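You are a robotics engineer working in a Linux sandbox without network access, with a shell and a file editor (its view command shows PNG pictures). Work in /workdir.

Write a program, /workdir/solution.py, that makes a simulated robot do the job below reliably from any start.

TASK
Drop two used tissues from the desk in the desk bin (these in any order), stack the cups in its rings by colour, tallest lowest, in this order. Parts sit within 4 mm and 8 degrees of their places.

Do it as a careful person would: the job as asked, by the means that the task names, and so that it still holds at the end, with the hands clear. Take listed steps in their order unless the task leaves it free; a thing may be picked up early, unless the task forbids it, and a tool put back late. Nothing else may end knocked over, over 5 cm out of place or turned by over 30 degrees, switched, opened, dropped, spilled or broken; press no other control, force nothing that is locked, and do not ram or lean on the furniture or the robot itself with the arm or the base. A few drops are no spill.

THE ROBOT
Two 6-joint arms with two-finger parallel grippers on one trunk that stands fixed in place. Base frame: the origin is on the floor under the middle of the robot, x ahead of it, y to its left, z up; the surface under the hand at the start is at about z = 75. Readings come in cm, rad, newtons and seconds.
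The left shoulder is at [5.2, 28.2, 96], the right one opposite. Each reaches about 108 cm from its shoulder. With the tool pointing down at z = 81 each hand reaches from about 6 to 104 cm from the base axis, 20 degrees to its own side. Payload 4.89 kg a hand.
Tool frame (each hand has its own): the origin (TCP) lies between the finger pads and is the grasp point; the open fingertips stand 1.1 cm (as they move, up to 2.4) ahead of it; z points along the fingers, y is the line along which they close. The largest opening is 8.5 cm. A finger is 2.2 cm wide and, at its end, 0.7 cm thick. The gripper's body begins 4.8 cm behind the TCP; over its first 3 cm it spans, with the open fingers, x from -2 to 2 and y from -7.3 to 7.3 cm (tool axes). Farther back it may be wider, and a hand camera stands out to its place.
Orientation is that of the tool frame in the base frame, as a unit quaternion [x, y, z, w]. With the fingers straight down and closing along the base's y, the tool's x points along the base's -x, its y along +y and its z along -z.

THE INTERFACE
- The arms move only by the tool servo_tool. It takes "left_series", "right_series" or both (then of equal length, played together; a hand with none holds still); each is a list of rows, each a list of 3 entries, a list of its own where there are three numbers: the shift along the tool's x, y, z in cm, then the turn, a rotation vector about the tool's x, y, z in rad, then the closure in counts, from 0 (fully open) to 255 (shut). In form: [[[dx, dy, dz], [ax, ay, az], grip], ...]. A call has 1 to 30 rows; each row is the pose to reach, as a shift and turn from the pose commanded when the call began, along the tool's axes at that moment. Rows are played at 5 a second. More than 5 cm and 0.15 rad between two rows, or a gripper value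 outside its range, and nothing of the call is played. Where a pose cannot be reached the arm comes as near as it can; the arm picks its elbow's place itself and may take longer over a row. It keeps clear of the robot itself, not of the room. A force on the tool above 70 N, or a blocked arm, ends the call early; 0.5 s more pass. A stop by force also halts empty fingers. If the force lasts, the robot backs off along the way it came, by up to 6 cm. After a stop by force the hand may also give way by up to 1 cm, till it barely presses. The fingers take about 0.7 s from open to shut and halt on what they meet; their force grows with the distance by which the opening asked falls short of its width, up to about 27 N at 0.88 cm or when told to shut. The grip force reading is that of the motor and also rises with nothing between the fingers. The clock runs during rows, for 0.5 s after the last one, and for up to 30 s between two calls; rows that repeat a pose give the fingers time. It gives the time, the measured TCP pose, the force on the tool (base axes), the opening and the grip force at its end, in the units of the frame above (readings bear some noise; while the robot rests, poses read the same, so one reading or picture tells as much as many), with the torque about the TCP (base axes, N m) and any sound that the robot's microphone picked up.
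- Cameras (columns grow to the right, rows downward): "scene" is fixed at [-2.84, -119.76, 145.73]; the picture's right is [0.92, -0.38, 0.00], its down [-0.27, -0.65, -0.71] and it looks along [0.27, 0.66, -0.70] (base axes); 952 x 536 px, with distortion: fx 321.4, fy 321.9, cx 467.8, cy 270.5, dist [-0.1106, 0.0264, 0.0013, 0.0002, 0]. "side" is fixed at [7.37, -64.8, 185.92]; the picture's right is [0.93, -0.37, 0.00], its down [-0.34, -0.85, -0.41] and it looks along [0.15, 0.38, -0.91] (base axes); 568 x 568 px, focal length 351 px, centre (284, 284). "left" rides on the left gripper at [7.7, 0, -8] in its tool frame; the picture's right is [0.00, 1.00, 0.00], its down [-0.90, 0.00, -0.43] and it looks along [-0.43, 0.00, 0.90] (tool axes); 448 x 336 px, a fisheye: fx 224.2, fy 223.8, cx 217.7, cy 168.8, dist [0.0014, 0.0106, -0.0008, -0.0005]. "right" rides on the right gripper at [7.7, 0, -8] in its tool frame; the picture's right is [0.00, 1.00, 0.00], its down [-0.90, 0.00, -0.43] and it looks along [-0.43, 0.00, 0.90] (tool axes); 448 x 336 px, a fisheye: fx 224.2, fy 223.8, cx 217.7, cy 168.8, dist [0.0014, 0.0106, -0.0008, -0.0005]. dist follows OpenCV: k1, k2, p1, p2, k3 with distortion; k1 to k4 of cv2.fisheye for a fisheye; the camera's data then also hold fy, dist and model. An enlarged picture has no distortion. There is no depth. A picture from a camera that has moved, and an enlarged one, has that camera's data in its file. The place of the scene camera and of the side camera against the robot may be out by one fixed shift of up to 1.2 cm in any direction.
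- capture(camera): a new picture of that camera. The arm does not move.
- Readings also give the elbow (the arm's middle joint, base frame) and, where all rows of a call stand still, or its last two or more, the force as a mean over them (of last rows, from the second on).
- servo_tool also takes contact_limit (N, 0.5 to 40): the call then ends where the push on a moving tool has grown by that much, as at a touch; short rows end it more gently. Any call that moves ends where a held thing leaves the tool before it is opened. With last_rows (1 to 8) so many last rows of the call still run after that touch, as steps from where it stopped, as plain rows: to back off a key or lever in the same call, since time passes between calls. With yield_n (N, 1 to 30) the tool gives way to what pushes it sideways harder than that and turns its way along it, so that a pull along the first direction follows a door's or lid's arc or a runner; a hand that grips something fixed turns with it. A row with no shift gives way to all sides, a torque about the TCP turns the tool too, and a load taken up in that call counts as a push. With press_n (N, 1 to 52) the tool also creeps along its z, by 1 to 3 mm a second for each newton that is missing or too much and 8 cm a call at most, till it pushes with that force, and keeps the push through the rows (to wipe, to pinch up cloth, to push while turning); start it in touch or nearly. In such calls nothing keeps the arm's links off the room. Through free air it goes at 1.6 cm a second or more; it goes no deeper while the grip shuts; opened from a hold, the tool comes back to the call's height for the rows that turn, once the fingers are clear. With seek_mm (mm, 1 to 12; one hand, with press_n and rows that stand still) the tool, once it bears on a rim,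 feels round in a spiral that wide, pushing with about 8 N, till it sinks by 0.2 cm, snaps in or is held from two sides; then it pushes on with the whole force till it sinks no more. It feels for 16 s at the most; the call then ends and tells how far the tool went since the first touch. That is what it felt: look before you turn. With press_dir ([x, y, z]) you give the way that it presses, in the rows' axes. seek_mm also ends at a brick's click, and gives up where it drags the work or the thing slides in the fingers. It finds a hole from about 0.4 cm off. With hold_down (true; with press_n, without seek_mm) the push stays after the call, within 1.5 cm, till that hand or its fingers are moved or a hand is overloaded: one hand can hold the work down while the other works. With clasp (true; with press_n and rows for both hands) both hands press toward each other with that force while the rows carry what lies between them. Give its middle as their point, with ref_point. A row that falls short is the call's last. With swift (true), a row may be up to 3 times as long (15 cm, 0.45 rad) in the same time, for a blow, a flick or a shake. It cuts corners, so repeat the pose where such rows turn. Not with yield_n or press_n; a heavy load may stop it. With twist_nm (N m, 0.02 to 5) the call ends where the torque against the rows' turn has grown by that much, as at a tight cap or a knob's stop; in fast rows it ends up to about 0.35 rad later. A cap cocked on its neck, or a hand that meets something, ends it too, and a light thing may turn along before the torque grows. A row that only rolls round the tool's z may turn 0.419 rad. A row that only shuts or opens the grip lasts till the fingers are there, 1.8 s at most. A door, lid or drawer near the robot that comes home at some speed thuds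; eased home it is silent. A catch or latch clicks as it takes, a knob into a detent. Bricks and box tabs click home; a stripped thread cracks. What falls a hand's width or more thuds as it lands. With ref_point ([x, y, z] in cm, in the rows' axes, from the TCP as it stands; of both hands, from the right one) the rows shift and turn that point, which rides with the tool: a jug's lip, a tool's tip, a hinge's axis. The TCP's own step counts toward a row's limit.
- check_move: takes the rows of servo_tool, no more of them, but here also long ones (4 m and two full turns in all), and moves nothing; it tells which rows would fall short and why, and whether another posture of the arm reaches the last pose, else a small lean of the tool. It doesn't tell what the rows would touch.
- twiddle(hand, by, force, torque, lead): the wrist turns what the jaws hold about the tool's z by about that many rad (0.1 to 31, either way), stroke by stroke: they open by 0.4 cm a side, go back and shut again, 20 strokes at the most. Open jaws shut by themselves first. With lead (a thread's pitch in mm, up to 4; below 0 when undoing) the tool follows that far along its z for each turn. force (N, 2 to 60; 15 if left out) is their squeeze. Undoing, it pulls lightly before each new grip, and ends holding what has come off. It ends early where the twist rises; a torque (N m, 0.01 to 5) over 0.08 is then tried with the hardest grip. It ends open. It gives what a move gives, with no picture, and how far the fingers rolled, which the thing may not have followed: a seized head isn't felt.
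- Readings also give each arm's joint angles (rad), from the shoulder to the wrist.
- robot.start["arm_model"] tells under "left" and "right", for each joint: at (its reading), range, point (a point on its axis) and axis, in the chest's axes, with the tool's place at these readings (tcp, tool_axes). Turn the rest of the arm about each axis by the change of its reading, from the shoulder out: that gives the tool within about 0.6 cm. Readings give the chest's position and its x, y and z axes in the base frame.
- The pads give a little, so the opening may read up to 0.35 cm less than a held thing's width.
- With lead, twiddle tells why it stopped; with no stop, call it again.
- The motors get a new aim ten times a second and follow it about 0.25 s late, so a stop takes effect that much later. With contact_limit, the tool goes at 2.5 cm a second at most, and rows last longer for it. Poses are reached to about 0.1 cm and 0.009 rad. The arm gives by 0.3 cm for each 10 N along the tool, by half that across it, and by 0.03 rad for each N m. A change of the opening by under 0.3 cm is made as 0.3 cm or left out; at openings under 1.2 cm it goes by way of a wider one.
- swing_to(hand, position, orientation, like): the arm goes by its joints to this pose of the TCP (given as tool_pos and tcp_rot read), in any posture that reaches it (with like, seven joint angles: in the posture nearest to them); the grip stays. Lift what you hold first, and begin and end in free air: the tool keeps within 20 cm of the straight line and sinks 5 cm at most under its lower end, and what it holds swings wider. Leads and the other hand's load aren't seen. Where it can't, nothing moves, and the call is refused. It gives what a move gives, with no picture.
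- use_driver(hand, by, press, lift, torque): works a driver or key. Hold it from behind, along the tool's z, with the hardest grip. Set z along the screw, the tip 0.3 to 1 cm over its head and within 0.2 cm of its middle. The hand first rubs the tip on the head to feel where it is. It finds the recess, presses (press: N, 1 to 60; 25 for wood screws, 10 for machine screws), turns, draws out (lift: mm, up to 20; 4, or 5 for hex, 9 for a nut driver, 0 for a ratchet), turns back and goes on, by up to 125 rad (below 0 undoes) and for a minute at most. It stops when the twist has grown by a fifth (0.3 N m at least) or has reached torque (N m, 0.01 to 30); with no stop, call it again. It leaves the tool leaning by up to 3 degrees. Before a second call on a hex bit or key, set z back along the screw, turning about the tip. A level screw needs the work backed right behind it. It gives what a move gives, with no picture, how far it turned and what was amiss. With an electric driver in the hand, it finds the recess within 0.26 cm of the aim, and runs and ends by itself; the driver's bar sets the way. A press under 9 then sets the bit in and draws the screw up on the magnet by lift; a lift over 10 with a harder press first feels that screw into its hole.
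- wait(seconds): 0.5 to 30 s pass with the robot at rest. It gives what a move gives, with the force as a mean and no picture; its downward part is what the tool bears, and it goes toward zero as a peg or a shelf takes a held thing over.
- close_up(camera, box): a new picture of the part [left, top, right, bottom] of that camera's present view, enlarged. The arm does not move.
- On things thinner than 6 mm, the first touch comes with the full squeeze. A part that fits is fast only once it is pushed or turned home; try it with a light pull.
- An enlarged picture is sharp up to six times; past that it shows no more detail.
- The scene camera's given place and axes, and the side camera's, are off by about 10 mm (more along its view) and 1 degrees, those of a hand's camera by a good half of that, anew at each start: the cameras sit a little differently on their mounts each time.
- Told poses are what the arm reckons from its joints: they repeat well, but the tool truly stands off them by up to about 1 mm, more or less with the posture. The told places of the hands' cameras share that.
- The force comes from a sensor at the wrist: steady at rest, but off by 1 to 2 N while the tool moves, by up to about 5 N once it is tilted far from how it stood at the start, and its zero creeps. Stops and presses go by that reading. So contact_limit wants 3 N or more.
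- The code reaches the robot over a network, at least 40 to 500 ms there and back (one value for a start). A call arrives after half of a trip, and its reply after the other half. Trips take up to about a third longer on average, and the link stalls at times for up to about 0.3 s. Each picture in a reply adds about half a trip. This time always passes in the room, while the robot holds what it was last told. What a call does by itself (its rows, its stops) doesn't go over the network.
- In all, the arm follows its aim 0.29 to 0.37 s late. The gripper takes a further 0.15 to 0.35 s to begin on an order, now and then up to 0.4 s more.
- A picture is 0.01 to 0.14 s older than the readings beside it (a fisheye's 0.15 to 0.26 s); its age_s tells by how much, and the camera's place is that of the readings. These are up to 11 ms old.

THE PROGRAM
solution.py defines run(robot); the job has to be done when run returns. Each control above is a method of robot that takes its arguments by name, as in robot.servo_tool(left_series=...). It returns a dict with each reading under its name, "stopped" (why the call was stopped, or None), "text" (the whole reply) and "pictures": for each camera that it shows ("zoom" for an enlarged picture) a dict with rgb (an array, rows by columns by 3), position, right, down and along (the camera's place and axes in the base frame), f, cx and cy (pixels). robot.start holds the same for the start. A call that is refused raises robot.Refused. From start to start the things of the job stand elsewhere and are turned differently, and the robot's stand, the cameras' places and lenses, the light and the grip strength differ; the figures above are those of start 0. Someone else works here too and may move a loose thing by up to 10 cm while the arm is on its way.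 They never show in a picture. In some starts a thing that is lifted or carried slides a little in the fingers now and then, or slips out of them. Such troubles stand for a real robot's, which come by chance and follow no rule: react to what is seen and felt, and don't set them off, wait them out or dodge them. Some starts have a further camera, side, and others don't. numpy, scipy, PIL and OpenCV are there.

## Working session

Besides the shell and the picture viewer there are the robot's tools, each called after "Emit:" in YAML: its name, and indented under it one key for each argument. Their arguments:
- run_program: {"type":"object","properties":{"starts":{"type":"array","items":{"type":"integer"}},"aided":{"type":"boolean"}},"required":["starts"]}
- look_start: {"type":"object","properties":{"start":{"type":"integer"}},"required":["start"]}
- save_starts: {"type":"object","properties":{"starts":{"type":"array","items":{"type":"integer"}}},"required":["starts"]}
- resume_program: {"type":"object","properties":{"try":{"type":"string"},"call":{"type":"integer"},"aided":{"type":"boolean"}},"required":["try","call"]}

Start 0 reads:
t: 0.0
left_tool_pos: [62.93, 25.42, 112.48]
left_tcp_rot: [0.0, 1.0, 0.001, -0.001]
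left_wrist_force: [0.0, 0.0, 0.0]
left_ft_torque: [0.0, 0.0, 0.0]
left_opening: 8.52
left_finger_force: 0.0
left_joint angles: [0.056, 0.204, 0.0, 1.391, 1.593, 1.571, 0.056]
left_elbow: [14.6, 40.81, 137.59]
right_tool_pos: [53.85, -25.88, 116.28]
right_tcp_rot: [0.001, 1.0, 0.0, -0.001]
right_wrist_force: [0.0, 0.0, 0.0]
right_ft_torque: [0.0, 0.0, 0.0]
right_opening: 8.52
right_finger_force: 0.1
right_joint angles: [0.056, -0.009, 0.0, 1.529, 1.517, 1.571, 0.058]
right_elbow: [5.61, -41.28, 138.52]
chest position: [0.02, -0.01, 96.0]
chest axes: [[1.0, -0.0002, 0.0], [0.0002, 1.0, 0.0], [0.0, 0.0, 1.0]]
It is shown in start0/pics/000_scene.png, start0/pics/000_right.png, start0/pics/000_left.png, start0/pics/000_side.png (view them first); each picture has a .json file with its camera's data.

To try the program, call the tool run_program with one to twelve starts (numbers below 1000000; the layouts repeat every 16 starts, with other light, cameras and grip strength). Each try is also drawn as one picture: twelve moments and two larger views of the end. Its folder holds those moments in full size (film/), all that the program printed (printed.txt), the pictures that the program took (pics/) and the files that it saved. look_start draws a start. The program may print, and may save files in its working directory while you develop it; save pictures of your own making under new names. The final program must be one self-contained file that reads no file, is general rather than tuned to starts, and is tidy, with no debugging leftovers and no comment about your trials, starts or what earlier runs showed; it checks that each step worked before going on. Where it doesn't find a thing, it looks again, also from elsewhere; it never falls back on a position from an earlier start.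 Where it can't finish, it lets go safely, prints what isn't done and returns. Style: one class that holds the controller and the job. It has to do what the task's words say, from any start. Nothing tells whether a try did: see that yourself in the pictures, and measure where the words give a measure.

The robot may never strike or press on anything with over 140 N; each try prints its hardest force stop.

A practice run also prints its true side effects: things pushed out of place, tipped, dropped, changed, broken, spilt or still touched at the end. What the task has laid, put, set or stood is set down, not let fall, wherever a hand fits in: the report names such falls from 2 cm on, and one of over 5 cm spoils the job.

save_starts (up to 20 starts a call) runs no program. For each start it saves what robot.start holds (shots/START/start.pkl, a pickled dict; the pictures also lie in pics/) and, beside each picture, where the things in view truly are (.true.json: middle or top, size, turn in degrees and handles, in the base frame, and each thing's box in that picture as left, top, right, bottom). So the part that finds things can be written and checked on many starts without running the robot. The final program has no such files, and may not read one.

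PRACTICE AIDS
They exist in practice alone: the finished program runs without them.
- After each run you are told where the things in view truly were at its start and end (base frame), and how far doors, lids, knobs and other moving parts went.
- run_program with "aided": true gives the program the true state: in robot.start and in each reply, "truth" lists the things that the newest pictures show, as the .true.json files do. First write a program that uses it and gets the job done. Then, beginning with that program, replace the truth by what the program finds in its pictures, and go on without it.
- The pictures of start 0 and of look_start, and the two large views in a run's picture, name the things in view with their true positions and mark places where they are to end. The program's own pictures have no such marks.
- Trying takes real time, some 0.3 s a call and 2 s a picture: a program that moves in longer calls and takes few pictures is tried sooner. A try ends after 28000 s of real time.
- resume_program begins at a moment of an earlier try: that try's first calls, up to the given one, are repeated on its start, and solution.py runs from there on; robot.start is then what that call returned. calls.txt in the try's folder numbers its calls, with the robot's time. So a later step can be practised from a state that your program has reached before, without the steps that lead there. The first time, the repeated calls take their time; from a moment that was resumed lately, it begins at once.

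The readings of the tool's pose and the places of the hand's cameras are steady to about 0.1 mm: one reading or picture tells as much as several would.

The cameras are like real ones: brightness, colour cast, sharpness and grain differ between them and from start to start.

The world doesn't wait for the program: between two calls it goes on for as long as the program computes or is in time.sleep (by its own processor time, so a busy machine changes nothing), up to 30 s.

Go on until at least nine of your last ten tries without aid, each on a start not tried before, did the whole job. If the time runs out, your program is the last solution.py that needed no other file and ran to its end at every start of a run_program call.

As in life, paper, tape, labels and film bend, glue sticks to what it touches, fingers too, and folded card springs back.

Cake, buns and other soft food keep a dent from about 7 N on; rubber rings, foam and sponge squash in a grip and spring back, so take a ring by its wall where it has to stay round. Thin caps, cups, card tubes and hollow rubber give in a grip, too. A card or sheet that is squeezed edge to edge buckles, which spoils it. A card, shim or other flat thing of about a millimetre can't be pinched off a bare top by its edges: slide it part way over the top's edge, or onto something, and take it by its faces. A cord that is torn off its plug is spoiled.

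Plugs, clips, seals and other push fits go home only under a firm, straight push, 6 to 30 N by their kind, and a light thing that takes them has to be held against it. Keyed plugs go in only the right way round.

```bash
cd /workdir; ls -laR . | head -50; cat start0/pics/*.json; nproc; free -g; python3 -c "import sys, cv2, scipy, numpy; print(sys.version, cv2.__version__, scipy.__version__, numpy.__version__)"; pip list 2>/dev/null
```

```text
.:
total 16
drwxr-xr-x  4 agent agent 4096 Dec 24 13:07 .
drwxr-xr-x 22 root  root  4096 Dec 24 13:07 ..
drwxr-xr-x  2 agent agent 4096 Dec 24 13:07 pics
drwxr-xr-x  3 agent agent 4096 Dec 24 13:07 start0

./pics:
total 8
drwxr-xr-x 2 agent agent 4096 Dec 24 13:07 .
drwxr-xr-x 4 agent agent 4096 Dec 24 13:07 ..

./start0:
total 12
drwxr-xr-x 3 agent agent 4096 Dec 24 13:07 .
drwxr-xr-x 4 agent agent 4096 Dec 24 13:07 ..
drwxr-xr-x 2 agent agent 4096 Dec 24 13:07 pics

./start0/pics:
total 1616
drwxr-xr-x 2 agent agent   4096 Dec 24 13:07 .
drwxr-xr-x 3 agent agent   4096 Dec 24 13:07 ..
-rw-r--r-- 1 agent agent    268 Jan  1  1970 000_left.json
-rw-r--r-- 1 agent agent 256297 Jan  1  1970 000_left.png
-rw-r--r-- 1 agent agent    272 Jan  1  1970 000_right.json
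-rw-r--r-- 1 agent agent 254265 Jan  1  1970 000_right.png
-rw-r--r-- 1 agent agent    275 Jan  1  1970 000_scene.json
-rw-r--r-- 1 agent agent 601678 Jan  1  1970 000_scene.png
-rw-r--r-- 1 agent agent    195 Jan  1  1970 000_side.json
-rw-r--r-- 1 agent agent 508123 Jan  1  1970 000_side.png
{"position": [55.2, 25.35, 120.45], "right": [0.001, 1.0, 0.0006], "down": [0.9028, -0.0011, 0.4302], "along": [0.4302, 0.0001, -0.9028], "f": 224.2, "cx": 217.7, "cy": 168.8, "fy": 223.8, "dist": [0.0014, 0.0106, -0.0008, -0.0005], "model": "fisheye", "age_s": 0.221}{"position": [46.24, -25.77, 124.36], "right": [0.0031, 1.0, -0.0008], "down": [0.9034, -0.0024, 0.4288], "along": [0.4288, -0.002, -0.9034], "f": 224.2, "cx": 217.7, "cy": 168.8, "fy": 223.8, "dist": [0.0014, 0.0106, -0.0008, -0.0005], "model": "fisheye", "age_s": 0.239}{"position": [-2.84, -119.76, 145.73], "right": [0.9238, -0.383, 0.0], "down": [-0.2685, -0.6476, -0.7131], "along": [0.2731, 0.6587, -0.7011], "f": 321.4, "cx": 467.8, "cy": 270.5, "fy": 321.9, "dist": [-0.1106, 0.0264, 0.0013, 0.0002, 0], "model": "radial", "age_s": 0.067}{"position": [7.37, -64.8, 185.92], "right": [0.9296, -0.3685, 0.0], "down": [-0.3365, -0.8488, -0.4078], "along": [0.1503, 0.3791, -0.9131], "f": 351.2, "cx": 284.0, "cy": 284.0, "age_s": 0.057}2
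               total        used        free      shared  buff/cache   available
Mem:               3           0           3           0           0           3
Swap:              0           0           0
3.13.15 (main, Aug  5 2026, 12:25:43) [GCC 15.3.0] 4.12.0 1.16.1 2.3.5
```

View /workdir/start0/pics/000_scene.png

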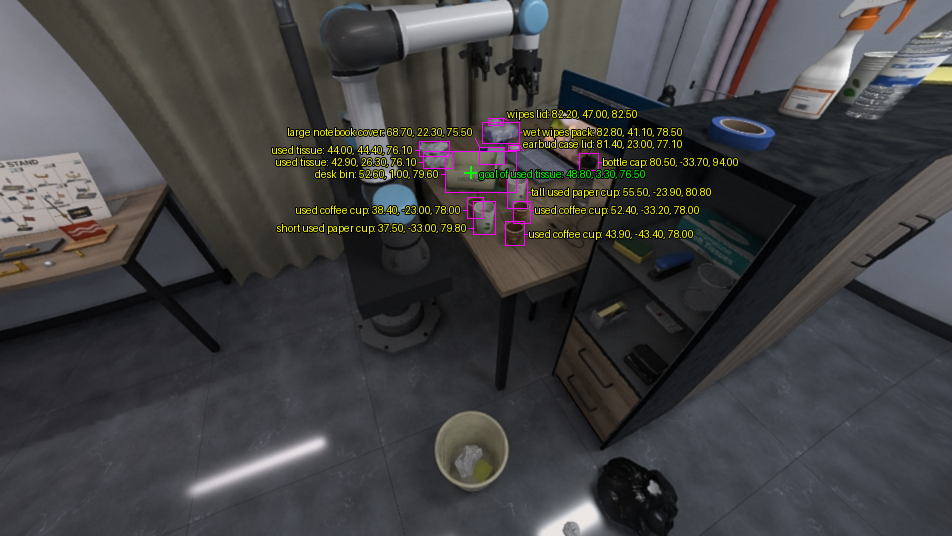

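View /workdir/start0/pics/000_side.png

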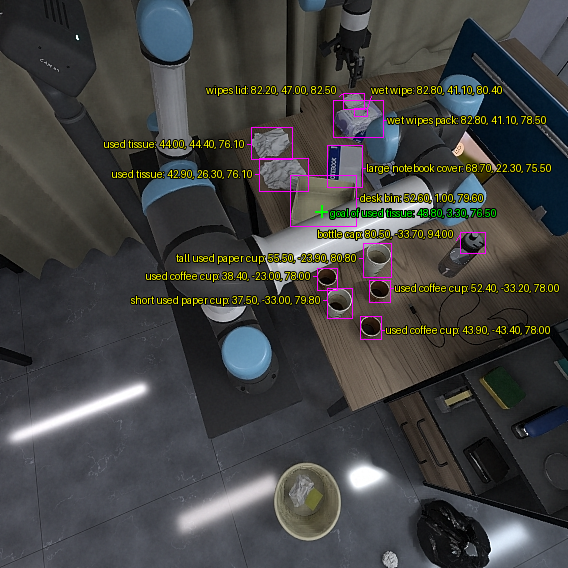

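View /workdir/start0/pics/000_left.png

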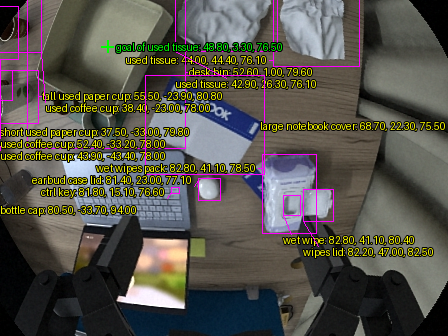

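View /workdir/start0/pics/000_right.png

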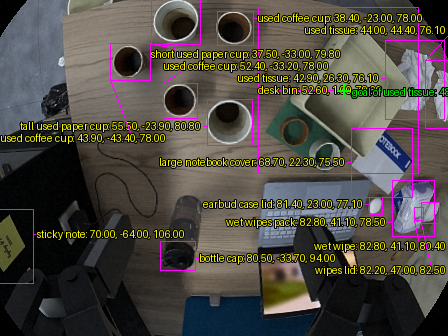

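Emit:
save_starts:
  starts: [0,1,2,3,4,5,6,7,8,9,10,11,12,13,14,15]

```text
shots/0: start.pkl, pics/000_scene.true.json, pics/000_right.true.json, pics/000_left.true.json, pics/000_side.true.json
shots/1: start.pkl, pics/000_scene.true.json, pics/000_right.true.json, pics/000_left.true.json, pics/000_side.true.json
shots/2: start.pkl, pics/000_scene.true.json, pics/000_right.true.json, pics/000_left.true.json, pics/000_side.true.json
shots/3: start.pkl, pics/000_scene.true.json, pics/000_right.true.json, pics/000_left.true.json, pics/000_side.true.json
shots/4: start.pkl, pics/000_scene.true.json, pics/000_right.true.json, pics/000_left.true.json, pics/000_side.true.json
shots/5: start.pkl, pics/000_scene.true.json, pics/000_right.true.json, pics/000_left.true.json, pics/000_side.true.json
shots/6: start.pkl, pics/000_scene.true.json, pics/000_right.true.json, pics/000_left.true.json, pics/000_side.true.json
shots/7: start.pkl, pics/000_scene.true.json, pics/000_right.true.json, pics/000_left.true.json, pics/000_side.true.json
shots/8: start.pkl, pics/000_scene.true.json, pics/000_right.true.json, pics/000_left.true.json, pics/000_side.true.json
shots/9: start.pkl, pics/000_scene.true.json, pics/000_right.true.json, pics/000_left.true.json, pics/000_side.true.json
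shots/10: start.pkl, pics/000_scene.true.json, pics/000_right.true.json, pics/000_left.true.json, pics/000_side.true.json
shots/11: start.pkl, pics/000_scene.true.json, pics/000_right.true.json, pics/000_left.true.json, pics/000_side.true.json
shots/12: start.pkl, pics/000_scene.true.json, pics/000_right.true.json, pics/000_left.true.json, pics/000_side.true.json
shots/13: start.pkl, pics/000_scene.true.json, pics/000_right.true.json, pics/000_left.true.json, pics/000_side.true.json
shots/14: start.pkl, pics/000_scene.true.json, pics/000_right.true.json, pics/000_left.true.json, pics/000_side.true.json
shots/15: start.pkl, pics/000_scene.true.json, pics/000_right.true.json, pics/000_left.true.json, pics/000_side.true.json
```

```bash
cd /workdir; ls -R shots/0; cat shots/0/pics/000_right.true.json; echo; cat shots/0/pics/000_scene.true.json; echo; python3 -c "
import pickle
d=pickle.load(open('shots/0/start.pkl','rb'))
for k,v in d.items():
    if k=='pictures':
        for c,p in v.items(): print(c,{a:(b if a!='rgb' else b.shape) for a,b in p.items()})
    else: print(k,repr(v))
"
```

```text
shots/0:
pics
start.pkl

shots/0/pics:
000_left.json
000_left.png
000_left.true.json
000_right.json
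000_right.png
000_right.true.json
000_scene.json
000_scene.png
000_scene.true.json
000_side.json
000_side.png
000_side.true.json
{"time_s": 0.0, "things": [{"name": "used tissue", "centre": [44.0, 44.4, 76.1], "corners": [[51.3, 38.8, 78.4], [51.3, 52.1, 75.0], [36.4, 47.1, 76.6], [37.6, 37.8, 75.6]], "top_z": 79.3, "own_corners": [[38.3, 48.0, 79.3], [38.0, 37.5, 75.2], [51.3, 38.8, 78.4], [51.3, 52.1, 75.0]], "lies_open": 0.75, "box": [425, 60, 470, 128]}, {"name": "desk bin", "centre": [52.6, 1.0, 79.6], "size": [29.8, 20.0, 9.3], "yaw": -31.0, "tilt": 0, "foot_top_z": [75.0, 84.3], "box": [258, 7, 418, 173]}, {"name": "used tissue", "centre": [42.9, 26.3, 76.1], "corners": [[48.4, 17.5, 75.6], [50.7, 31.2, 75.5], [34.7, 34.1, 75.0], [34.8, 22.7, 75.4]], "top_z": 78.5, "own_corners": [[34.7, 34.1, 75.0], [38.8, 24.2, 77.0], [49.5, 19.6, 78.5], [47.5, 29.7, 78.3]], "lies_open": 0.69, "box": [385, 40, 444, 119]}, {"name": "tall used paper cup", "centre": [55.5, -23.9, 80.8], "size": [7.4, 7.4, 11.5], "yaw": -91.0, "tilt": 0, "foot_top_z": [75.0, 86.5], "box": [207, 99, 252, 145]}, {"name": "short used paper cup", "centre": [37.5, -33.0, 79.8], "size": [7.4, 7.4, 9.6], "yaw": 73.0, "tilt": 0, "foot_top_z": [75.0, 84.6], "box": [151, -2, 200, 44]}, {"name": "used coffee cup", "centre": [38.4, -23.0, 78.0], "size": [6.1, 6.1, 6.0], "yaw": -104.0, "tilt": 0, "foot_top_z": [75.0, 81.0], "box": [217, 11, 253, 45]}, {"name": "used coffee cup", "centre": [52.4, -33.2, 78.0], "size": [6.1, 6.1, 6.0], "yaw": -74.0, "tilt": 0, "foot_top_z": [75.0, 81.0], "box": [163, 83, 197, 118]}, {"name": "used coffee cup", "centre": [43.9, -43.4, 78.0], "size": [6.1, 6.1, 6.0], "yaw": -116.0, "tilt": 0, "foot_top_z": [75.0, 81.0], "box": [110, 43, 150, 80]}, {"name": "bottle cap", "centre": [80.5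, -33.7, 94.0], "size": [6.4, 6.0, 4.2], "yaw": -90.0, "tilt": 0, "foot_top_z": [91.9, 96.1], "box": [160, 241, 195, 270]}, {"name": "large notebook cover", "centre": [68.7, 22.3, 75.5], "handles": [[75.4, 22.6, 75.5]], "moves": "turns", "axis": [-0.47, -0.88, 0.0], "pivot": [61.5, 25.3, 75.4], "now": -0.0, "shut_open": [0.0, 175.0], "box": [351, 128, 412, 197]}, {"name": "earbud case lid", "centre": [81.4, 23.0, 77.1], "handles": [[78.8, 22.4, 76.6]], "moves": "turns", "axis": [-0.21, 0.98, 0.0], "pivot": [84.3, 23.6, 76.4], "now": -0.0, "shut_open": [0.0, 105.0], "box": [369, 197, 382, 214]}, {"name": "wet wipe", "centre": [82.8, 41.1, 80.4], "corners": [[89.9, 38.0, 80.5], [89.1, 45.8, 80.6], [75.7, 44.4, 80.6], [76.5, 36.6, 80.5]], "top_z": 80.7, "own_corners": [[76.5, 36.7, 80.3], [75.8, 43.7, 80.7], [89.2, 45.1, 80.7], [89.9, 38.1, 80.3]], "lies_open": 0.36, "box": [414, 207, 423, 220]}, {"name": "wipes lid", "centre": [82.2, 47.0, 82.5], "handles": [[81.9, 50.1, 83.1]], "moves": "turns", "axis": [-0.99, -0.1, 0.0], "pivot": [82.5, 44.0, 82.0], "now": 170.0, "shut_open": [0.0, 150.0], "box": [421, 202, 439, 223]}, {"name": "ctrl key", "centre": [81.8, 15.1, 76.6], "moves": "slides", "axis": [0.0, 0.0, -1.0], "now": -0.0, "shut_open": [0.0, 0.1]}, {"name": "sticky note", "centre": [70.0, -64.0, 106.0], "size": [7.6, 7.6, 0.1], "yaw": 180.0, "tilt": 90, "foot_top_z": [102.1, 109.9], "box": [-21, 209, 33, 283]}, {"name": "wet wipes pack", "centre": [82.8, 41.1, 78.5], "size": [9.8, 19.8, 6.2], "yaw": -84.0, "tilt": 0, "foot_top_z": [75.4, 81.6], "box": [392, 180, 434, 236]}]}
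{"time_s": 0.0, "things": [{"name": "used tissue", "centre": [44.0, 44.4, 76.1], "corners": [[51.3, 38.8, 78.4], [51.3, 52.1, 75.0], [36.4, 47.1, 76.6], [37.6, 37.8, 75.6]], "top_z": 79.3, "own_corners": [[38.3, 48.0, 79.3], [38.0, 37.5, 75.2], [51.3, 38.8, 78.4], [51.3, 52.1, 75.0]], "lies_open": 0.75, "box": [419, 141, 449, 156]}, {"name": "desk bin", "centre": [52.6, 1.0, 79.6], "size": [29.8, 20.0, 9.3], "yaw": -31.0, "tilt": 0, "foot_top_z": [75.0, 84.3], "box": [445, 151, 516, 192]}, {"name": "used tissue", "centre": [42.9, 26.3, 76.1], "corners": [[48.4, 17.5, 75.6], [50.7, 31.2, 75.5], [34.7, 34.1, 75.0], [34.8, 22.7, 75.4]], "top_z": 78.5, "own_corners": [[34.7, 34.1, 75.0], [38.8, 24.2, 77.0], [49.5, 19.6, 78.5], [47.5, 29.7, 78.3]], "lies_open": 0.69, "box": [423, 151, 452, 168]}, {"name": "tall used paper cup", "centre": [55.5, -23.9, 80.8], "size": [7.4, 7.4, 11.5], "yaw": -91.0, "tilt": 0, "foot_top_z": [75.0, 86.5], "box": [507, 175, 527, 208]}, {"name": "short used paper cup", "centre": [37.5, -33.0, 79.8], "size": [7.4, 7.4, 9.6], "yaw": 73.0, "tilt": 0, "foot_top_z": [75.0, 84.6], "box": [473, 201, 495, 234]}, {"name": "used coffee cup", "centre": [38.4, -23.0, 78.0], "size": [6.1, 6.1, 6.0], "yaw": -104.0, "tilt": 0, "foot_top_z": [75.0, 81.0], "box": [467, 197, 483, 218]}, {"name": "used coffee cup", "centre": [52.4, -33.2, 78.0], "size": [6.1, 6.1, 6.0], "yaw": -74.0, "tilt": 0, "foot_top_z": [75.0, 81.0], "box": [513, 201, 530, 223]}, {"name": "used coffee cup", "centre": [43.9, -43.4, 78.0], "size": [6.1, 6.1, 6.0], "yaw": -116.0, "tilt": 0, "foot_top_z": [75.0, 81.0], "box": [505, 221, 524, 245]}, {"name": "bottle cap", "centre": [80.5, -33.7, 94.0], "size": [6.4, 6.0, 4.2], "yaw": -90.0, "tilt": 0, "foot_top_z": [91.9, 96.1], "box": [579, 153, 598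, 170]}, {"name": "large notebook cover", "centre": [68.7, 22.3, 75.5], "handles": [[75.4, 22.6, 75.5]], "moves": "turns", "axis": [-0.47, -0.88, 0.0], "pivot": [61.5, 25.3, 75.4], "now": -0.0, "shut_open": [0.0, 175.0], "box": [479, 147, 504, 164]}, {"name": "earbud case lid", "centre": [81.4, 23.0, 77.1], "handles": [[78.8, 22.4, 76.6]], "moves": "turns", "axis": [-0.21, 0.98, 0.0], "pivot": [84.3, 23.6, 76.4], "now": -0.0, "shut_open": [0.0, 105.0], "box": [508, 145, 519, 150]}, {"name": "wet wipe", "centre": [82.8, 41.1, 80.4], "corners": [[89.9, 38.0, 80.5], [89.1, 45.8, 80.6], [75.7, 44.4, 80.6], [76.5, 36.6, 80.5]], "top_z": 80.7, "own_corners": [[76.5, 36.7, 80.3], [75.8, 43.7, 80.7], [89.2, 45.1, 80.7], [89.9, 38.1, 80.3]], "lies_open": 0.36}, {"name": "wipes lid", "centre": [82.2, 47.0, 82.5], "handles": [[81.9, 50.1, 83.1]], "moves": "turns", "axis": [-0.99, -0.1, 0.0], "pivot": [82.5, 44.0, 82.0], "now": 170.0, "shut_open": [0.0, 150.0], "box": [488, 118, 503, 125]}, {"name": "ctrl key", "centre": [81.8, 15.1, 76.6], "moves": "slides", "axis": [0.0, 0.0, -1.0], "now": -0.0, "shut_open": [0.0, 0.1]}, {"name": "sticky note", "centre": [70.0, -64.0, 106.0], "size": [7.6, 7.6, 0.1], "yaw": 180.0, "tilt": 90, "foot_top_z": [102.1, 109.9]}, {"name": "wet wipes pack", "centre": [82.8, 41.1, 78.5], "size": [9.8, 19.8, 6.2], "yaw": -84.0, "tilt": 0, "foot_top_z": [75.4, 81.6], "box": [482, 122, 519, 143]}]}
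stopped None
text 't: 0.0\nleft_tool_pos: [62.93, 25.42, 112.48]\nleft_tcp_rot: [0.0, 1.0, 0.001, -0.001]\nleft_wrist_force: [0.0, 0.0, 0.0]\nleft_ft_torque: [0.0, 0.0, 0.0]\nleft_opening: 8.52\nleft_finger_force: 0.0\nleft_joint angles: [0.056, 0.204, 0.0, 1.391, 1.593, 1.571, 0.056]\nleft_elbow: [14.6, 40.81, 137.59]\nright_tool_pos: [53.85, -25.88, 116.28]\nright_tcp_rot: [0.001, 1.0, 0.0, -0.001]\nright_wrist_force: [0.0, 0.0, 0.0]\nright_ft_torque: [0.0, 0.0, 0.0]\nright_opening: 8.52\nright_finger_force: 0.1\nright_joint angles: [0.056, -0.009, 0.0, 1.529, 1.517, 1.571, 0.058]\nright_elbow: [5.61, -41.28, 138.52]\nchest position: [0.02, -0.01, 96.0]\nchest axes: [[1.0, -0.0002, 0.0], [0.0002, 1.0, 0.0], [0.0, 0.0, 1.0]]'
t 0.0
left_tool_pos [62.93, 25.42, 112.48]
left_tcp_rot [0.0, 1.0, 0.001, -0.001]
left_wrist_force [0.0, 0.0, 0.0]
left_ft_torque [0.0, 0.0, 0.0]
left_opening 8.52
left_finger_force 0.0
left_joint angles [0.056, 0.204, 0.0, 1.391, 1.593, 1.571, 0.056]
left_elbow [14.6, 40.81, 137.59]
right_tool_pos [53.85, -25.88, 116.28]
right_tcp_rot [0.001, 1.0, 0.0, -0.001]
right_wrist_force [0.0, 0.0, 0.0]
right_ft_torque [0.0, 0.0, 0.0]
right_opening 8.52
right_finger_force 0.1
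right_joint angles [0.056, -0.009, 0.0, 1.529, 1.517, 1.571, 0.058]
right_elbow [5.61, -41.28, 138.52]
chest position [0.02, -0.01, 96.0]
chest axes [[1.0, -0.0002, 0.0], [0.0002, 1.0, 0.0], [0.0, 0.0, 1.0]]
scene {'position': array([  -2.84, -119.76,  145.73]), 'right': array([ 0.9238, -0.383 ,  0.    ]), 'down': array([-0.2685, -0.6476, -0.7131]), 'along': array([ 0.2731,  0.6587, -0.7011]), 'f': 321.4, 'cx': 467.8, 'cy': 270.5, 'fy': 321.9, 'dist': array([-0.1106,  0.0264,  0.0013,  0.0002,  0.    ]), 'model': 'radial', 'age_s': 0.067, 'rgb': (536, 952, 3)}
right {'position': array([ 46.24, -25.77, 124.36]), 'right': array([ 3.1e-03,  1.0e+00, -8.0e-04]), 'down': array([ 0.9034, -0.0024,  0.4288]), 'along': array([ 0.4288, -0.002 , -0.9034]), 'f': 224.2, 'cx': 217.7, 'cy': 168.8, 'fy': 223.8, 'dist': array([ 0.0014,  0.0106, -0.0008, -0.0005]), 'model': 'fisheye', 'age_s': 0.239, 'rgb': (336, 448, 3)}
left {'position': array([ 55.2 ,  25.35, 120.45]), 'right': array([1.e-03, 1.e+00, 6.e-04]), 'down': array([ 0.9028, -0.0011,  0.4302]), 'along': array([ 4.302e-01,  1.000e-04, -9.028e-01]), 'f': 224.2, 'cx': 217.7, 'cy': 168.8, 'fy': 223.8, 'dist': array([ 0.0014,  0.0106, -0.0008, -0.0005]), 'model': 'fisheye', 'age_s': 0.221, 'rgb': (336, 448, 3)}
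side {'position': array([  7.37, -64.8 , 185.92]), 'right': array([ 0.9296, -0.3685,  0.    ]), 'down': array([-0.3365, -0.8488, -0.4078]), 'along': array([ 0.1503,  0.3791, -0.9131]), 'f': 351.2, 'cx': 284.0, 'cy': 284.0, 'age_s': 0.057, 'rgb': (568, 568, 3)}
arm_model {'left': {'at': [0.05568, 0.20403, 0.0, 1.3905, 1.59349, 1.57167, 0.05603], 'range': [[-2.96706, 2.96706], [-1.65806, 1.95477], [0.0, 0.0], [0.03491, 2.86234], [-1.15192, 4.76475], [-2.96706, 2.96706], [-3.05433, 3.05433]], 'point': [[6.0, 42.0, 0.0], [5.23, 28.22, 0.0], [5.23, 28.22, 0.0], [14.56, 40.82, 41.62], [53.69, 38.64, 40.69], [52.98, 25.96, 40.69], [62.95, 25.41, 30.68]], 'axis': [[0.0, 0.0, -1.0], [0.0556, 0.9985, 0.0], [0.0, 0.0, 0.0], [0.0556, 0.9985, 0.0], [-0.0556, -0.9985, 0.0], [0.9985, -0.0556, -0.001], [0.0009, -0.0009, 1.0]], 'slides': [False, False, False, False, False, False, False], 'tcp': [62.94, 25.43, 16.48], 'tool_axes': [[-1.0, -0.0003, 0.0009], [-0.0003, 1.0, 0.0009], [-0.0009, 0.0009, -1.0]]}, 'right': {'at': [0.05672, -0.00908, 0.0, 1.52821, 1.51669, 1.57115, 0.05829], 'range': [[-2.96706, 2.96706], [-1.65806, 1.95477], [0.0, 0.0], [0.03491, 2.86234], [-1.15192, 4.76475], [-2.96706, 2.96706], [-3.05433, 3.05433]], 'point': [[6.0, -42.0, 0.0], [5.22, -28.22, 0.0], [5.22, -28.22, 0.0], [5.58, -41.32, 42.5], [44.66, -39.11, 44.53], [43.94, -26.43, 44.53], [53.9, -25.86, 34.5]], 'axis': [[0.0, 0.0, 1.0], [-0.0567, 0.9984, 0.0], [0.0, 0.0, 0.0], [-0.0567, 0.9984, 0.0], [0.0567, -0.9984, 0.0], [-0.9984, -0.0567, 0.0023], [-0.0023, -0.0004, -1.0]], 'slides': [False, False, False, False, False, False, False], 'tcp': [53.87, -25.87, 20.3], 'tool_axes': [[-1.0, 0.0016, 0.0023], [0.0016, 1.0, -0.0005], [-0.0023, -0.0004, -1.0]]}}
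```

```bash
cd /workdir; mkdir -p dev v; cat > dev/summ.py <<'E'
import pickle, json, glob, sys
for s in map(int,sys.argv[1:]):
    d=pickle.load(open(f'shots/{s}/start.pkl','rb'))
    print('== start',s, 'L',d['left_tool_pos'],'R',d['right_tool_pos'], list(d['pictures']), d['chest position'], d['chest axes'][0])
    seen=set()
    for f in sorted(glob.glob(f'shots/{s}/pics/*.true.json')):
        for t in json.load(open(f))['things']:
            k=(t['name'],tuple(t['centre']))
            if k in seen: continue
            seen.add(k)
    T={}
    for f in sorted(glob.glob(f'shots/{s}/pics/*.true.json')):
        for t in json.load(open(f))['things']:
            T[(t['name'],tuple(t['centre']))]=t
    oth=[]
    for k in sorted(T):
        t=T[k]
        if any(w in t['name'] for w in ('cup','tissue','bin')):
            print('  ',t['name'],t['centre'],t.get('size',''),t.get('yaw',''),t.get('foot_top_z',t.get('top_z')))
        else: oth.append(f"{t['name']}{t['centre']}")
    print('     ', '; '.join(oth))
E
python3 dev/summ.py $(seq 0 15)
python3 - <<'E'
import cv2, numpy as np
for cam in ('right','left'):
  for k in range(2):
    ims=[cv2.imread(f'/workdir/shots/{s}/pics/000_{cam}.png') for s in range(8*k,8*k+8)]
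    rows=[np.hstack(ims[i*4:i*4+4]) for i in range(2)]
    cv2.imwrite(f'/workdir/v/{cam}{k}.png',np.vstack(rows))
E
```

```text
== start 0 L [62.93, 25.42, 112.48] R [53.85, -25.88, 116.28] ['scene', 'right', 'left', 'side'] [0.02, -0.01, 96.0] [1.0, -0.0002, 0.0]
   desk bin [52.6, 1.0, 79.6] [29.8, 20.0, 9.3] -31.0 [75.0, 84.3]
   short used paper cup [37.5, -33.0, 79.8] [7.4, 7.4, 9.6] 73.0 [75.0, 84.6]
   tall used paper cup [55.5, -23.9, 80.8] [7.4, 7.4, 11.5] -91.0 [75.0, 86.5]
   used coffee cup [38.4, -23.0, 78.0] [6.1, 6.1, 6.0] -104.0 [75.0, 81.0]
   used coffee cup [43.9, -43.4, 78.0] [6.1, 6.1, 6.0] -116.0 [75.0, 81.0]
   used coffee cup [52.4, -33.2, 78.0] [6.1, 6.1, 6.0] -74.0 [75.0, 81.0]
   used tissue [42.9, 26.3, 76.1]   78.5
   used tissue [44.0, 44.4, 76.1]   79.3
      bottle cap[80.5, -33.7, 94.0]; ctrl key[81.8, 15.1, 76.6]; earbud case lid[81.4, 23.0, 77.1]; large notebook cover[68.7, 22.3, 75.5]; sticky note[70.0, -64.0, 106.0]; wet wipe[82.8, 41.1, 80.4]; wet wipes pack[82.8, 41.1, 78.5]; wipes lid[82.2, 47.0, 82.5]
== start 1 L [47.21, 36.33, 112.0] R [47.35, -3.0, 112.19] ['scene', 'right', 'left', 'side'] [-0.0, -0.0, 95.98] [1.0, -0.0002, 0.0]
   desk bin [38.2, 15.2, 79.6] [29.8, 20.0, 9.3] 99.0 [75.0, 84.3]
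   short used paper cup [30.6, -20.9, 79.8] [7.4, 7.4, 9.6] -17.0 [75.0, 84.6]
   tall used paper cup [48.5, -8.5, 80.8] [7.4, 7.4, 11.5] 132.0 [75.0, 86.5]
   used coffee cup [35.1, -7.9, 78.0] [6.1, 6.1, 6.0] -77.0 [75.0, 81.0]
   used coffee cup [40.7, -31.1, 78.0] [6.1, 6.1, 6.0] -117.0 [75.0, 81.0]
   used coffee cup [47.7, -18.7, 78.0] [6.1, 6.1, 6.0] -94.0 [75.0, 81.0]
   used tissue [37.9, 41.3, 76.1]   78.5
   used tissue [39.0, 59.4, 76.1]   79.3
      bottle cap[75.5, -18.7, 94.0]; drinking bottle[75.5, -18.5, 84.5]; large notebook[62.5, 37.1, 75.2]; large notebook cover[63.8, 37.3, 75.5]
== start 2 L [49.29, 26.73, 112.39] R [53.02, -18.21, 105.7] ['scene', 'right', 'left', 'side'] [0.02, -0.01, 95.98] [1.0, -0.0002, 0.0]
   desk bin [50.8, -1.2, 79.6] [29.8, 20.0, 9.3] -32.0 [75.0, 84.3]
   short used paper cup [40.1, -31.8, 79.8] [7.4, 7.4, 9.6] 120.0 [75.0, 84.6]
   tall used paper cup [50.8, -23.1, 80.8] [7.4, 7.4, 11.5] -95.0 [75.0, 86.5]
   used coffee cup [41.0, -22.0, 78.0] [6.1, 6.1, 6.0] -90.0 [75.0, 81.0]
   used coffee cup [49.5, -46.0, 78.0] [6.1, 6.1, 6.0] -95.0 [75.0, 81.0]
   used coffee cup [53.4, -34.8, 78.0] [6.1, 6.1, 6.0] -101.0 [75.0, 81.0]
   used tissue [42.9, 26.3, 76.1]   78.5
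   used tissue [44.0, 44.4, 76.1]   79.3
      bottle cap[80.5, -33.7, 94.0]; charging plug[61.5, -41.9, 75.4]; click pad[76.8, 2.3, 76.6]; drinking bottle[80.5, -33.5, 84.5]; enter key[85.6, -9.4, 76.6]; large notebook[67.5, 22.1, 75.2]; large notebook cover[68.7, 22.3, 75.5]; second shift key[83.9, -9.0, 76.6]
== start 3 L [55.51, 41.59, 106.61] R [53.47, -16.79, 110.64] ['scene', 'right', 'left', 'side'] [0.01, 0.0, 96.0] [1.0, -0.0002, 0.0]
   desk bin [40.0, 7.9, 79.9] [29.8, 20.0, 9.3] 88.0 [75.0, 84.8]
   short used paper cup [28.6, -28.5, 79.8] [7.4, 7.4, 9.6] -74.0 [75.0, 84.6]
   tall used paper cup [41.4, -16.4, 80.8] [7.4, 7.4, 11.5] 55.0 [75.0, 86.5]
   used coffee cup [30.6, -17.6, 78.0] [6.1, 6.1, 6.0] -96.0 [75.0, 81.0]
   used coffee cup [37.0, -40.8, 78.0] [6.1, 6.1, 6.0] -93.0 [75.0, 81.0]
   used coffee cup [45.5, -27.1, 78.0] [6.1, 6.1, 6.0] -76.0 [75.0, 81.0]
   used tissue [32.7, 31.7, 76.1]   78.5
   used tissue [34.0, 49.4, 76.1]   79.3
      bottle cap[70.5, -28.7, 94.0]; drinking bottle[70.5, -28.5, 84.5]; large notebook[52.9, 26.5, 75.3]; large notebook cover[54.1, 26.9, 75.8]; small notebook cover[71.3, 43.3, 75.4]; wet wipe[72.8, 46.1, 80.4]; wet wipes pack[72.8, 46.1, 78.5]; wipes lid[72.2, 52.0, 82.5]
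== start 4 L [67.03, 22.43, 105.67] R [53.61, -16.32, 112.31] ['scene', 'right', 'left', 'side'] [-0.01, -0.01, 95.99] [1.0, 0.0, 0.0]
   desk bin [52.7, 1.0, 79.6] [29.8, 20.0, 9.3] -22.0 [75.0, 84.3]
   short used paper cup [41.5, -33.4, 79.8] [7.4, 7.4, 9.6] 150.0 [75.0, 84.6]
   tall used paper cup [57.1, -20.6, 80.8] [7.4, 7.4, 11.5] 174.0 [75.0, 86.5]
   used coffee cup [43.9, -21.2, 78.0] [6.1, 6.1, 6.0] -69.0 [75.0, 81.0]
   used coffee cup [44.8, -45.3, 78.0] [6.1, 6.1, 6.0] -70.0 [75.0, 81.0]
   used coffee cup [54.9, -36.6, 78.0] [6.1, 6.1, 6.0] -93.0 [75.0, 81.0]
   used tissue [42.9, 26.3, 76.1]   78.5
   used tissue [44.0, 44.4, 76.1]   79.3
      alt key[81.8, 9.3, 76.6]; ctrl key[81.8, 15.2, 76.6]; earbud case lid[81.4, 23.0, 77.1]; fn key[81.8, 13.1, 76.6]; large notebook cover[68.7, 22.3, 75.5]; lock key[81.8, 11.2, 76.6]; shift key[83.6, 14.2, 76.6]; wet wipe[82.8, 41.1, 80.4]
== start 5 L [51.85, 41.41, 105.82] R [55.83, -4.85, 106.56] ['scene', 'right', 'left', 'side'] [-0.0, -0.0, 95.98] [1.0, -0.0002, 0.0]
   desk bin [50.3, 21.2, 79.8] [29.8, 20.0, 9.3] 115.0 [75.0, 84.6]
   short used paper cup [39.1, -17.1, 79.8] [7.4, 7.4, 9.6] -71.0 [75.0, 84.6]
   tall used paper cup [51.9, -10.0, 80.8] [7.4, 7.4, 11.5] -5.0 [75.0, 86.5]
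   used coffee cup [42.2, -4.7, 78.0] [6.1, 6.1, 6.0] -106.0 [75.0, 81.0]
   used coffee cup [42.8, -32.6, 78.0] [6.1, 6.1, 6.0] -94.0 [75.0, 81.0]
   used coffee cup [55.3, -23.0, 78.0] [6.1, 6.1, 6.0] -76.0 [75.0, 81.0]
   used tissue [42.0, 42.6, 76.2]   78.4
   used tissue [44.0, 59.4, 76.1]   79.3
      back arrow key[82.0, 8.7, 76.6]; bottle cap[80.5, -18.7, 94.0]; charging plug[61.5, -26.9, 75.4]; drinking bottle[80.5, -18.5, 84.5]; earbud case[81.5, 38.0, 75.7]; earbud case lid[81.4, 38.0, 77.1]; large notebook cover[68.8, 37.3, 75.5]; up arrow key[82.1, 6.7, 76.6]
== start 6 L [58.13, 48.09, 116.21] R [57.75, -13.59, 106.73] ['scene', 'right', 'left', 'side'] [-0.01, -0.0, 96.0] [1.0, -0.0002, 0.0]
   desk bin [35.4, 5.5, 79.6] [29.8, 20.0, 9.3] 175.0 [75.0, 84.3]
   short used paper cup [26.1, -26.8, 79.8] [7.4, 7.4, 9.6] -74.0 [75.0, 84.6]
   tall used paper cup [44.9, -14.4, 80.8] [7.4, 7.4, 11.5] -63.0 [75.0, 86.5]
   used coffee cup [28.8, -14.1, 78.0] [6.1, 6.1, 6.0] -115.0 [75.0, 81.0]
   used coffee cup [32.3, -37.0, 78.0] [6.1, 6.1, 6.0] -74.0 [75.0, 81.0]
   used coffee cup [43.7, -24.9, 78.0] [6.1, 6.1, 6.0] -98.0 [75.0, 81.0]
   used tissue [32.9, 36.3, 76.1]   78.5
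   used tissue [34.0, 54.4, 76.1]   79.3
      bottle cap[70.5, -23.7, 94.0]; charging plug[51.5, -31.9, 75.4]; down arrow key[72.1, -0.1, 76.6]; drinking bottle[70.5, -23.5, 84.5]; forward arrow key[72.1, -2.0, 76.6]; second shift key[73.9, 1.0, 76.6]; up arrow key[72.1, 1.7, 76.6]; wipes lid[72.2, 57.0, 82.5]
== start 7 L [61.45, 40.02, 110.71] R [54.77, -11.83, 110.39] ['scene', 'right', 'left', 'side'] [-0.0, 0.01, 95.99] [1.0, 0.0, 0.0]
   desk bin [43.9, 13.7, 79.9] [29.8, 20.0, 9.3] 176.0 [75.0, 84.7]
   short used paper cup [31.8, -28.1, 79.8] [7.4, 7.4, 9.6] 7.0 [75.0, 84.6]
   tall used paper cup [53.1, -15.5, 80.8] [7.4, 7.4, 11.5] -54.0 [75.0, 86.5]
   used coffee cup [39.6, -14.5, 78.0] [6.1, 6.1, 6.0] -84.0 [75.0, 81.0]
   used coffee cup [44.6, -40.1, 78.0] [6.1, 6.1, 6.0] -122.0 [75.0, 81.0]
   used coffee cup [47.9, -27.8, 78.0] [6.1, 6.1, 6.0] -109.0 [75.0, 81.0]
   used tissue [37.4, 32.5, 76.1]   78.4
   used tissue [39.0, 49.4, 76.1]   79.3
      bottle cap[75.5, -28.7, 94.0]; drinking bottle[75.5, -28.5, 84.5]; large notebook cover[61.6, 27.3, 75.7]; small notebook[76.3, 43.3, 75.2]; small notebook cover[76.3, 43.3, 75.4]; wet wipe[77.8, 46.1, 80.4]; wet wipes pack[77.8, 46.2, 78.5]; wipes lid[77.2, 52.0, 82.5]
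== start 8 L [54.94, 31.39, 105.64] R [54.78, -11.66, 106.69] ['scene', 'right', 'left', 'side'] [0.01, 0.01, 96.0] [1.0, -0.0002, 0.0]
   desk bin [43.3, 10.6, 79.8] [29.8, 20.0, 9.3] 55.0 [75.0, 84.6]
   short used paper cup [32.4, -28.2, 79.8] [7.4, 7.4, 9.6] 122.0 [75.0, 84.6]
   tall used paper cup [50.9, -18.5, 80.8] [7.4, 7.4, 11.5] 83.0 [75.0, 86.5]
   used coffee cup [31.9, -13.3, 78.0] [6.1, 6.1, 6.0] -91.0 [75.0, 81.0]
   used coffee cup [42.3, -41.7, 78.0] [6.1, 6.1, 6.0] -102.0 [75.0, 81.0]
   used coffee cup [51.9, -29.0, 78.0] [6.1, 6.1, 6.0] -95.0 [75.0, 81.0]
   used tissue [37.2, 32.3, 76.3]   78.9
   used tissue [39.0, 49.4, 76.1]   79.3
      bottle cap[75.5, -28.7, 94.0]; down arrow key[77.1, -5.1, 76.6]; drinking bottle[75.5, -28.5, 84.5]; earbud case[76.5, 28.0, 75.7]; earbud case lid[76.4, 28.0, 77.1]; forward arrow key[77.1, -7.0, 76.6]; large notebook cover[63.7, 27.3, 75.5]; wet wipe[77.8, 46.1, 80.4]
== start 9 L [54.76, 25.6, 113.01] R [54.58, -12.77, 109.78] ['scene', 'right', 'left', 'side'] [0.0, 0.02, 96.01] [1.0, -0.0002, 0.0]
   desk bin [44.5, 5.2, 79.8] [29.8, 20.0, 9.3] 23.0 [75.0, 84.6]
   short used paper cup [30.9, -30.9, 79.8] [7.4, 7.4, 9.6] 77.0 [75.0, 84.6]
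   tall used paper cup [46.6, -16.7, 80.8] [7.4, 7.4, 11.5] 10.0 [75.0, 86.5]
   used coffee cup [36.6, -15.5, 78.0] [6.1, 6.1, 6.0] -106.0 [75.0, 81.0]
   used coffee cup [40.3, -41.1, 78.0] [6.1, 6.1, 6.0] -87.0 [75.0, 81.0]
   used coffee cup [47.7, -26.7, 78.0] [6.1, 6.1, 6.0] -106.0 [75.0, 81.0]
   used tissue [37.9, 31.3, 76.1]   78.5
   used tissue [39.0, 49.4, 76.1]   79.3
      back arrow key[77.0, -1.3, 76.6]; bottle cap[75.5, -28.7, 94.0]; drinking bottle[75.5, -28.5, 84.5]; earbud case lid[76.4, 28.0, 77.1]; forward arrow key[77.1, -7.0, 76.6]; large notebook cover[57.4, 29.1, 75.5]; second shift key[78.9, -4.0, 76.6]; up arrow key[77.1, -3.3, 76.6]
== start 10 L [56.87, 35.3, 114.77] R [53.07, -18.07, 116.46] ['scene', 'right', 'left', 'side'] [-0.0, -0.01, 96.01] [1.0, 0.0, 0.0]
   desk bin [43.4, 5.1, 79.8] [29.8, 20.0, 9.3] -174.0 [75.0, 84.6]
   short used paper cup [33.0, -28.5, 79.8] [7.4, 7.4, 9.6] 92.0 [75.0, 84.6]
   tall used paper cup [51.4, -16.6, 80.8] [7.4, 7.4, 11.5] 45.0 [75.0, 86.5]
   used coffee cup [38.1, -12.7, 78.0] [6.1, 6.1, 6.0] -87.0 [75.0, 81.0]
   used coffee cup [44.1, -39.8, 78.0] [6.1, 6.1, 6.0] -60.0 [75.0, 81.0]
   used coffee cup [52.1, -29.7, 78.0] [6.1, 6.1, 6.0] -87.0 [75.0, 81.0]
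   used tissue [37.9, 31.3, 76.1]   78.5
   used tissue [39.0, 49.4, 76.1]   79.3
      bottle cap[75.5, -28.7, 94.0]; drinking bottle[75.5, -28.5, 84.5]; earbud case lid[76.4, 28.0, 77.1]; large notebook cover[62.5, 25.4, 75.5]; sticky note[65.0, -58.9, 106.0]; wet wipe[77.8, 46.1, 80.4]; wet wipes pack[77.8, 46.2, 78.5]; wipes lid[77.2, 52.0, 82.5]
== start 11 L [52.45, 19.81, 109.79] R [57.4, -21.05, 108.86] ['scene', 'right', 'left', 'side'] [-0.03, -0.0, 96.01] [1.0, -0.0002, 0.0]
   desk bin [48.5, 0.3, 79.6] [29.8, 20.0, 9.3] -92.0 [75.0, 84.3]
   short used paper cup [42.2, -40.4, 79.8] [7.4, 7.4, 9.6] -174.0 [75.0, 84.6]
   tall used paper cup [62.6, -23.8, 80.8] [7.4, 7.4, 11.5] -161.0 [75.0, 86.5]
   used coffee cup [45.3, -29.0, 78.0] [6.1, 6.1, 6.0] -112.0 [75.0, 81.0]
   used coffee cup [53.9, -52.6, 78.0] [6.1, 6.1, 6.0] -108.0 [75.0, 81.0]
   used coffee cup [57.2, -37.5, 78.0] [6.1, 6.1, 6.0] -107.0 [75.0, 81.0]
   used tissue [47.6, 22.3, 76.7]   79.7
   used tissue [49.0, 39.4, 76.1]   79.3
      bottle cap[85.5, -38.7, 94.0]; charging plug[66.5, -46.9, 75.4]; click pad[81.8, -2.7, 76.6]; down arrow key[87.1, -15.1, 76.6]; drinking bottle[85.5, -38.5, 84.5]; forward arrow key[87.1, -17.0, 76.6]; large notebook[72.5, 17.1, 75.2]; large notebook cover[73.7, 17.3, 75.5]
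== start 12 L [56.6, 24.85, 111.35] R [54.84, -11.55, 112.34] ['scene', 'right', 'left', 'side'] [-0.01, -0.01, 95.98] [1.0, 0.0, 0.0]
   desk bin [37.4, 4.2, 79.6] [29.8, 20.0, 9.3] 101.0 [75.0, 84.3]
   short used paper cup [30.8, -27.6, 79.8] [7.4, 7.4, 9.6] -108.0 [75.0, 84.6]
   tall used paper cup [47.8, -19.1, 80.8] [7.4, 7.4, 11.5] -100.0 [75.0, 86.5]
   used coffee cup [36.3, -18.0, 78.0] [6.1, 6.1, 6.0] -89.0 [75.0, 81.0]
   used coffee cup [43.2, -37.9, 78.0] [6.1, 6.1, 6.0] -90.0 [75.0, 81.0]
   used coffee cup [52.0, -29.4, 78.0] [6.1, 6.1, 6.0] -67.0 [75.0, 81.0]
   used tissue [37.9, 31.3, 76.1]   78.5
   used tissue [39.0, 49.4, 76.1]   79.3
      bottle cap[75.5, -28.7, 94.0]; ctrl key[76.8, 20.2, 76.6]; drinking bottle[75.5, -28.5, 84.5]; earbud case[76.5, 28.0, 75.7]; earbud case lid[76.4, 28.0, 77.1]; fn key[76.8, 18.1, 76.6]; large notebook[62.4, 27.2, 75.2]; large notebook cover[63.7, 27.3, 75.5]
== start 13 L [53.51, 48.91, 111.5] R [54.81, -11.7, 114.89] ['scene', 'right', 'left', 'side'] [0.01, 0.01, 95.99] [1.0, 0.0, 0.0]
   desk bin [48.7, 12.9, 79.9] [29.8, 20.0, 9.3] 13.0 [75.0, 84.7]
   short used paper cup [36.2, -23.7, 79.8] [7.4, 7.4, 9.6] 169.0 [75.0, 84.6]
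   tall used paper cup [47.5, -8.0, 80.8] [7.4, 7.4, 11.5] 76.0 [75.0, 86.5]
   used coffee cup [35.6, -8.6, 78.0] [6.1, 6.1, 6.0] -85.0 [75.0, 81.0]
   used coffee cup [40.9, -34.5, 78.0] [6.1, 6.1, 6.0] -79.0 [75.0, 81.0]
   used coffee cup [51.7, -23.7, 78.0] [6.1, 6.1, 6.0] -67.0 [75.0, 81.0]
   used tissue [37.9, 36.3, 76.1]   78.5
   used tissue [39.0, 54.4, 76.1]   79.3
      bottle cap[75.5, -23.7, 94.0]; drinking bottle[75.5, -23.5, 84.5]; large notebook cover[63.0, 31.7, 75.7]; small notebook[76.3, 48.3, 75.2]; small notebook cover[76.3, 48.3, 75.4]; wet wipe[77.8, 51.1, 80.4]; wet wipes pack[77.8, 51.2, 78.5]; wipes lid[77.2, 57.0, 82.5]
== start 14 L [60.21, 42.58, 114.89] R [55.65, -6.73, 109.36] ['scene', 'right', 'left', 'side'] [-0.0, 0.0, 96.0] [1.0, -0.0002, 0.0]
   desk bin [38.9, 12.7, 79.6] [29.8, 20.0, 9.3] 77.0 [75.0, 84.3]
   short used paper cup [39.0, -27.6, 79.8] [7.4, 7.4, 9.6] 59.0 [75.0, 84.6]
   tall used paper cup [50.4, -16.8, 80.8] [7.4, 7.4, 11.5] 104.0 [75.0, 86.5]
   used coffee cup [40.0, -16.7, 78.0] [6.1, 6.1, 6.0] -57.0 [75.0, 81.0]
   used coffee cup [44.5, -39.5, 78.0] [6.1, 6.1, 6.0] -85.0 [75.0, 81.0]
   used coffee cup [50.2, -28.1, 78.0] [6.1, 6.1, 6.0] -106.0 [75.0, 81.0]
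   used tissue [38.1, 32.2, 77.1]   80.5
   used tissue [39.0, 49.4, 76.1]   79.3
      bottle cap[75.5, -28.7, 94.0]; click pad[71.8, 7.3, 76.6]; down arrow key[77.1, -5.1, 76.6]; drinking bottle[75.5, -28.5, 84.5]; forward arrow key[77.1, -7.0, 76.6]; up arrow key[77.1, -3.3, 76.6]; wet wipe[77.8, 46.1, 80.4]; wipes lid[77.2, 52.0, 82.5]
== start 15 L [43.77, 45.37, 112.71] R [56.0, -1.41, 106.44] ['scene', 'right', 'left', 'side'] [0.0, 0.01, 95.99] [1.0, -0.0002, 0.0]
   desk bin [36.6, 12.4, 79.6] [29.8, 20.0, 9.3] -99.0 [75.0, 84.3]
   short used paper cup [32.5, -23.1, 79.8] [7.4, 7.4, 9.6] 142.0 [75.0, 84.6]
   tall used paper cup [51.9, -10.3, 80.8] [7.4, 7.4, 11.5] -2.0 [75.0, 86.5]
   used coffee cup [37.0, -9.6, 78.0] [6.1, 6.1, 6.0] -98.0 [75.0, 81.0]
   used coffee cup [44.4, -34.6, 78.0] [6.1, 6.1, 6.0] -84.0 [75.0, 81.0]
   used coffee cup [52.8, -21.6, 78.0] [6.1, 6.1, 6.0] -69.0 [75.0, 81.0]
   used tissue [37.9, 36.3, 76.1]   78.5
   used tissue [39.0, 54.4, 76.1]   79.3
      back arrow key[77.0, 3.7, 76.6]; bottle cap[75.5, -23.7, 94.0]; click pad[71.8, 12.3, 76.6]; down arrow key[77.1, -0.1, 76.6]; drinking bottle[75.5, -23.5, 84.5]; end key[78.9, -2.1, 76.6]; forward arrow key[77.1, -2.0, 76.6]; second alt key[77.0, 5.7, 76.6]
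```

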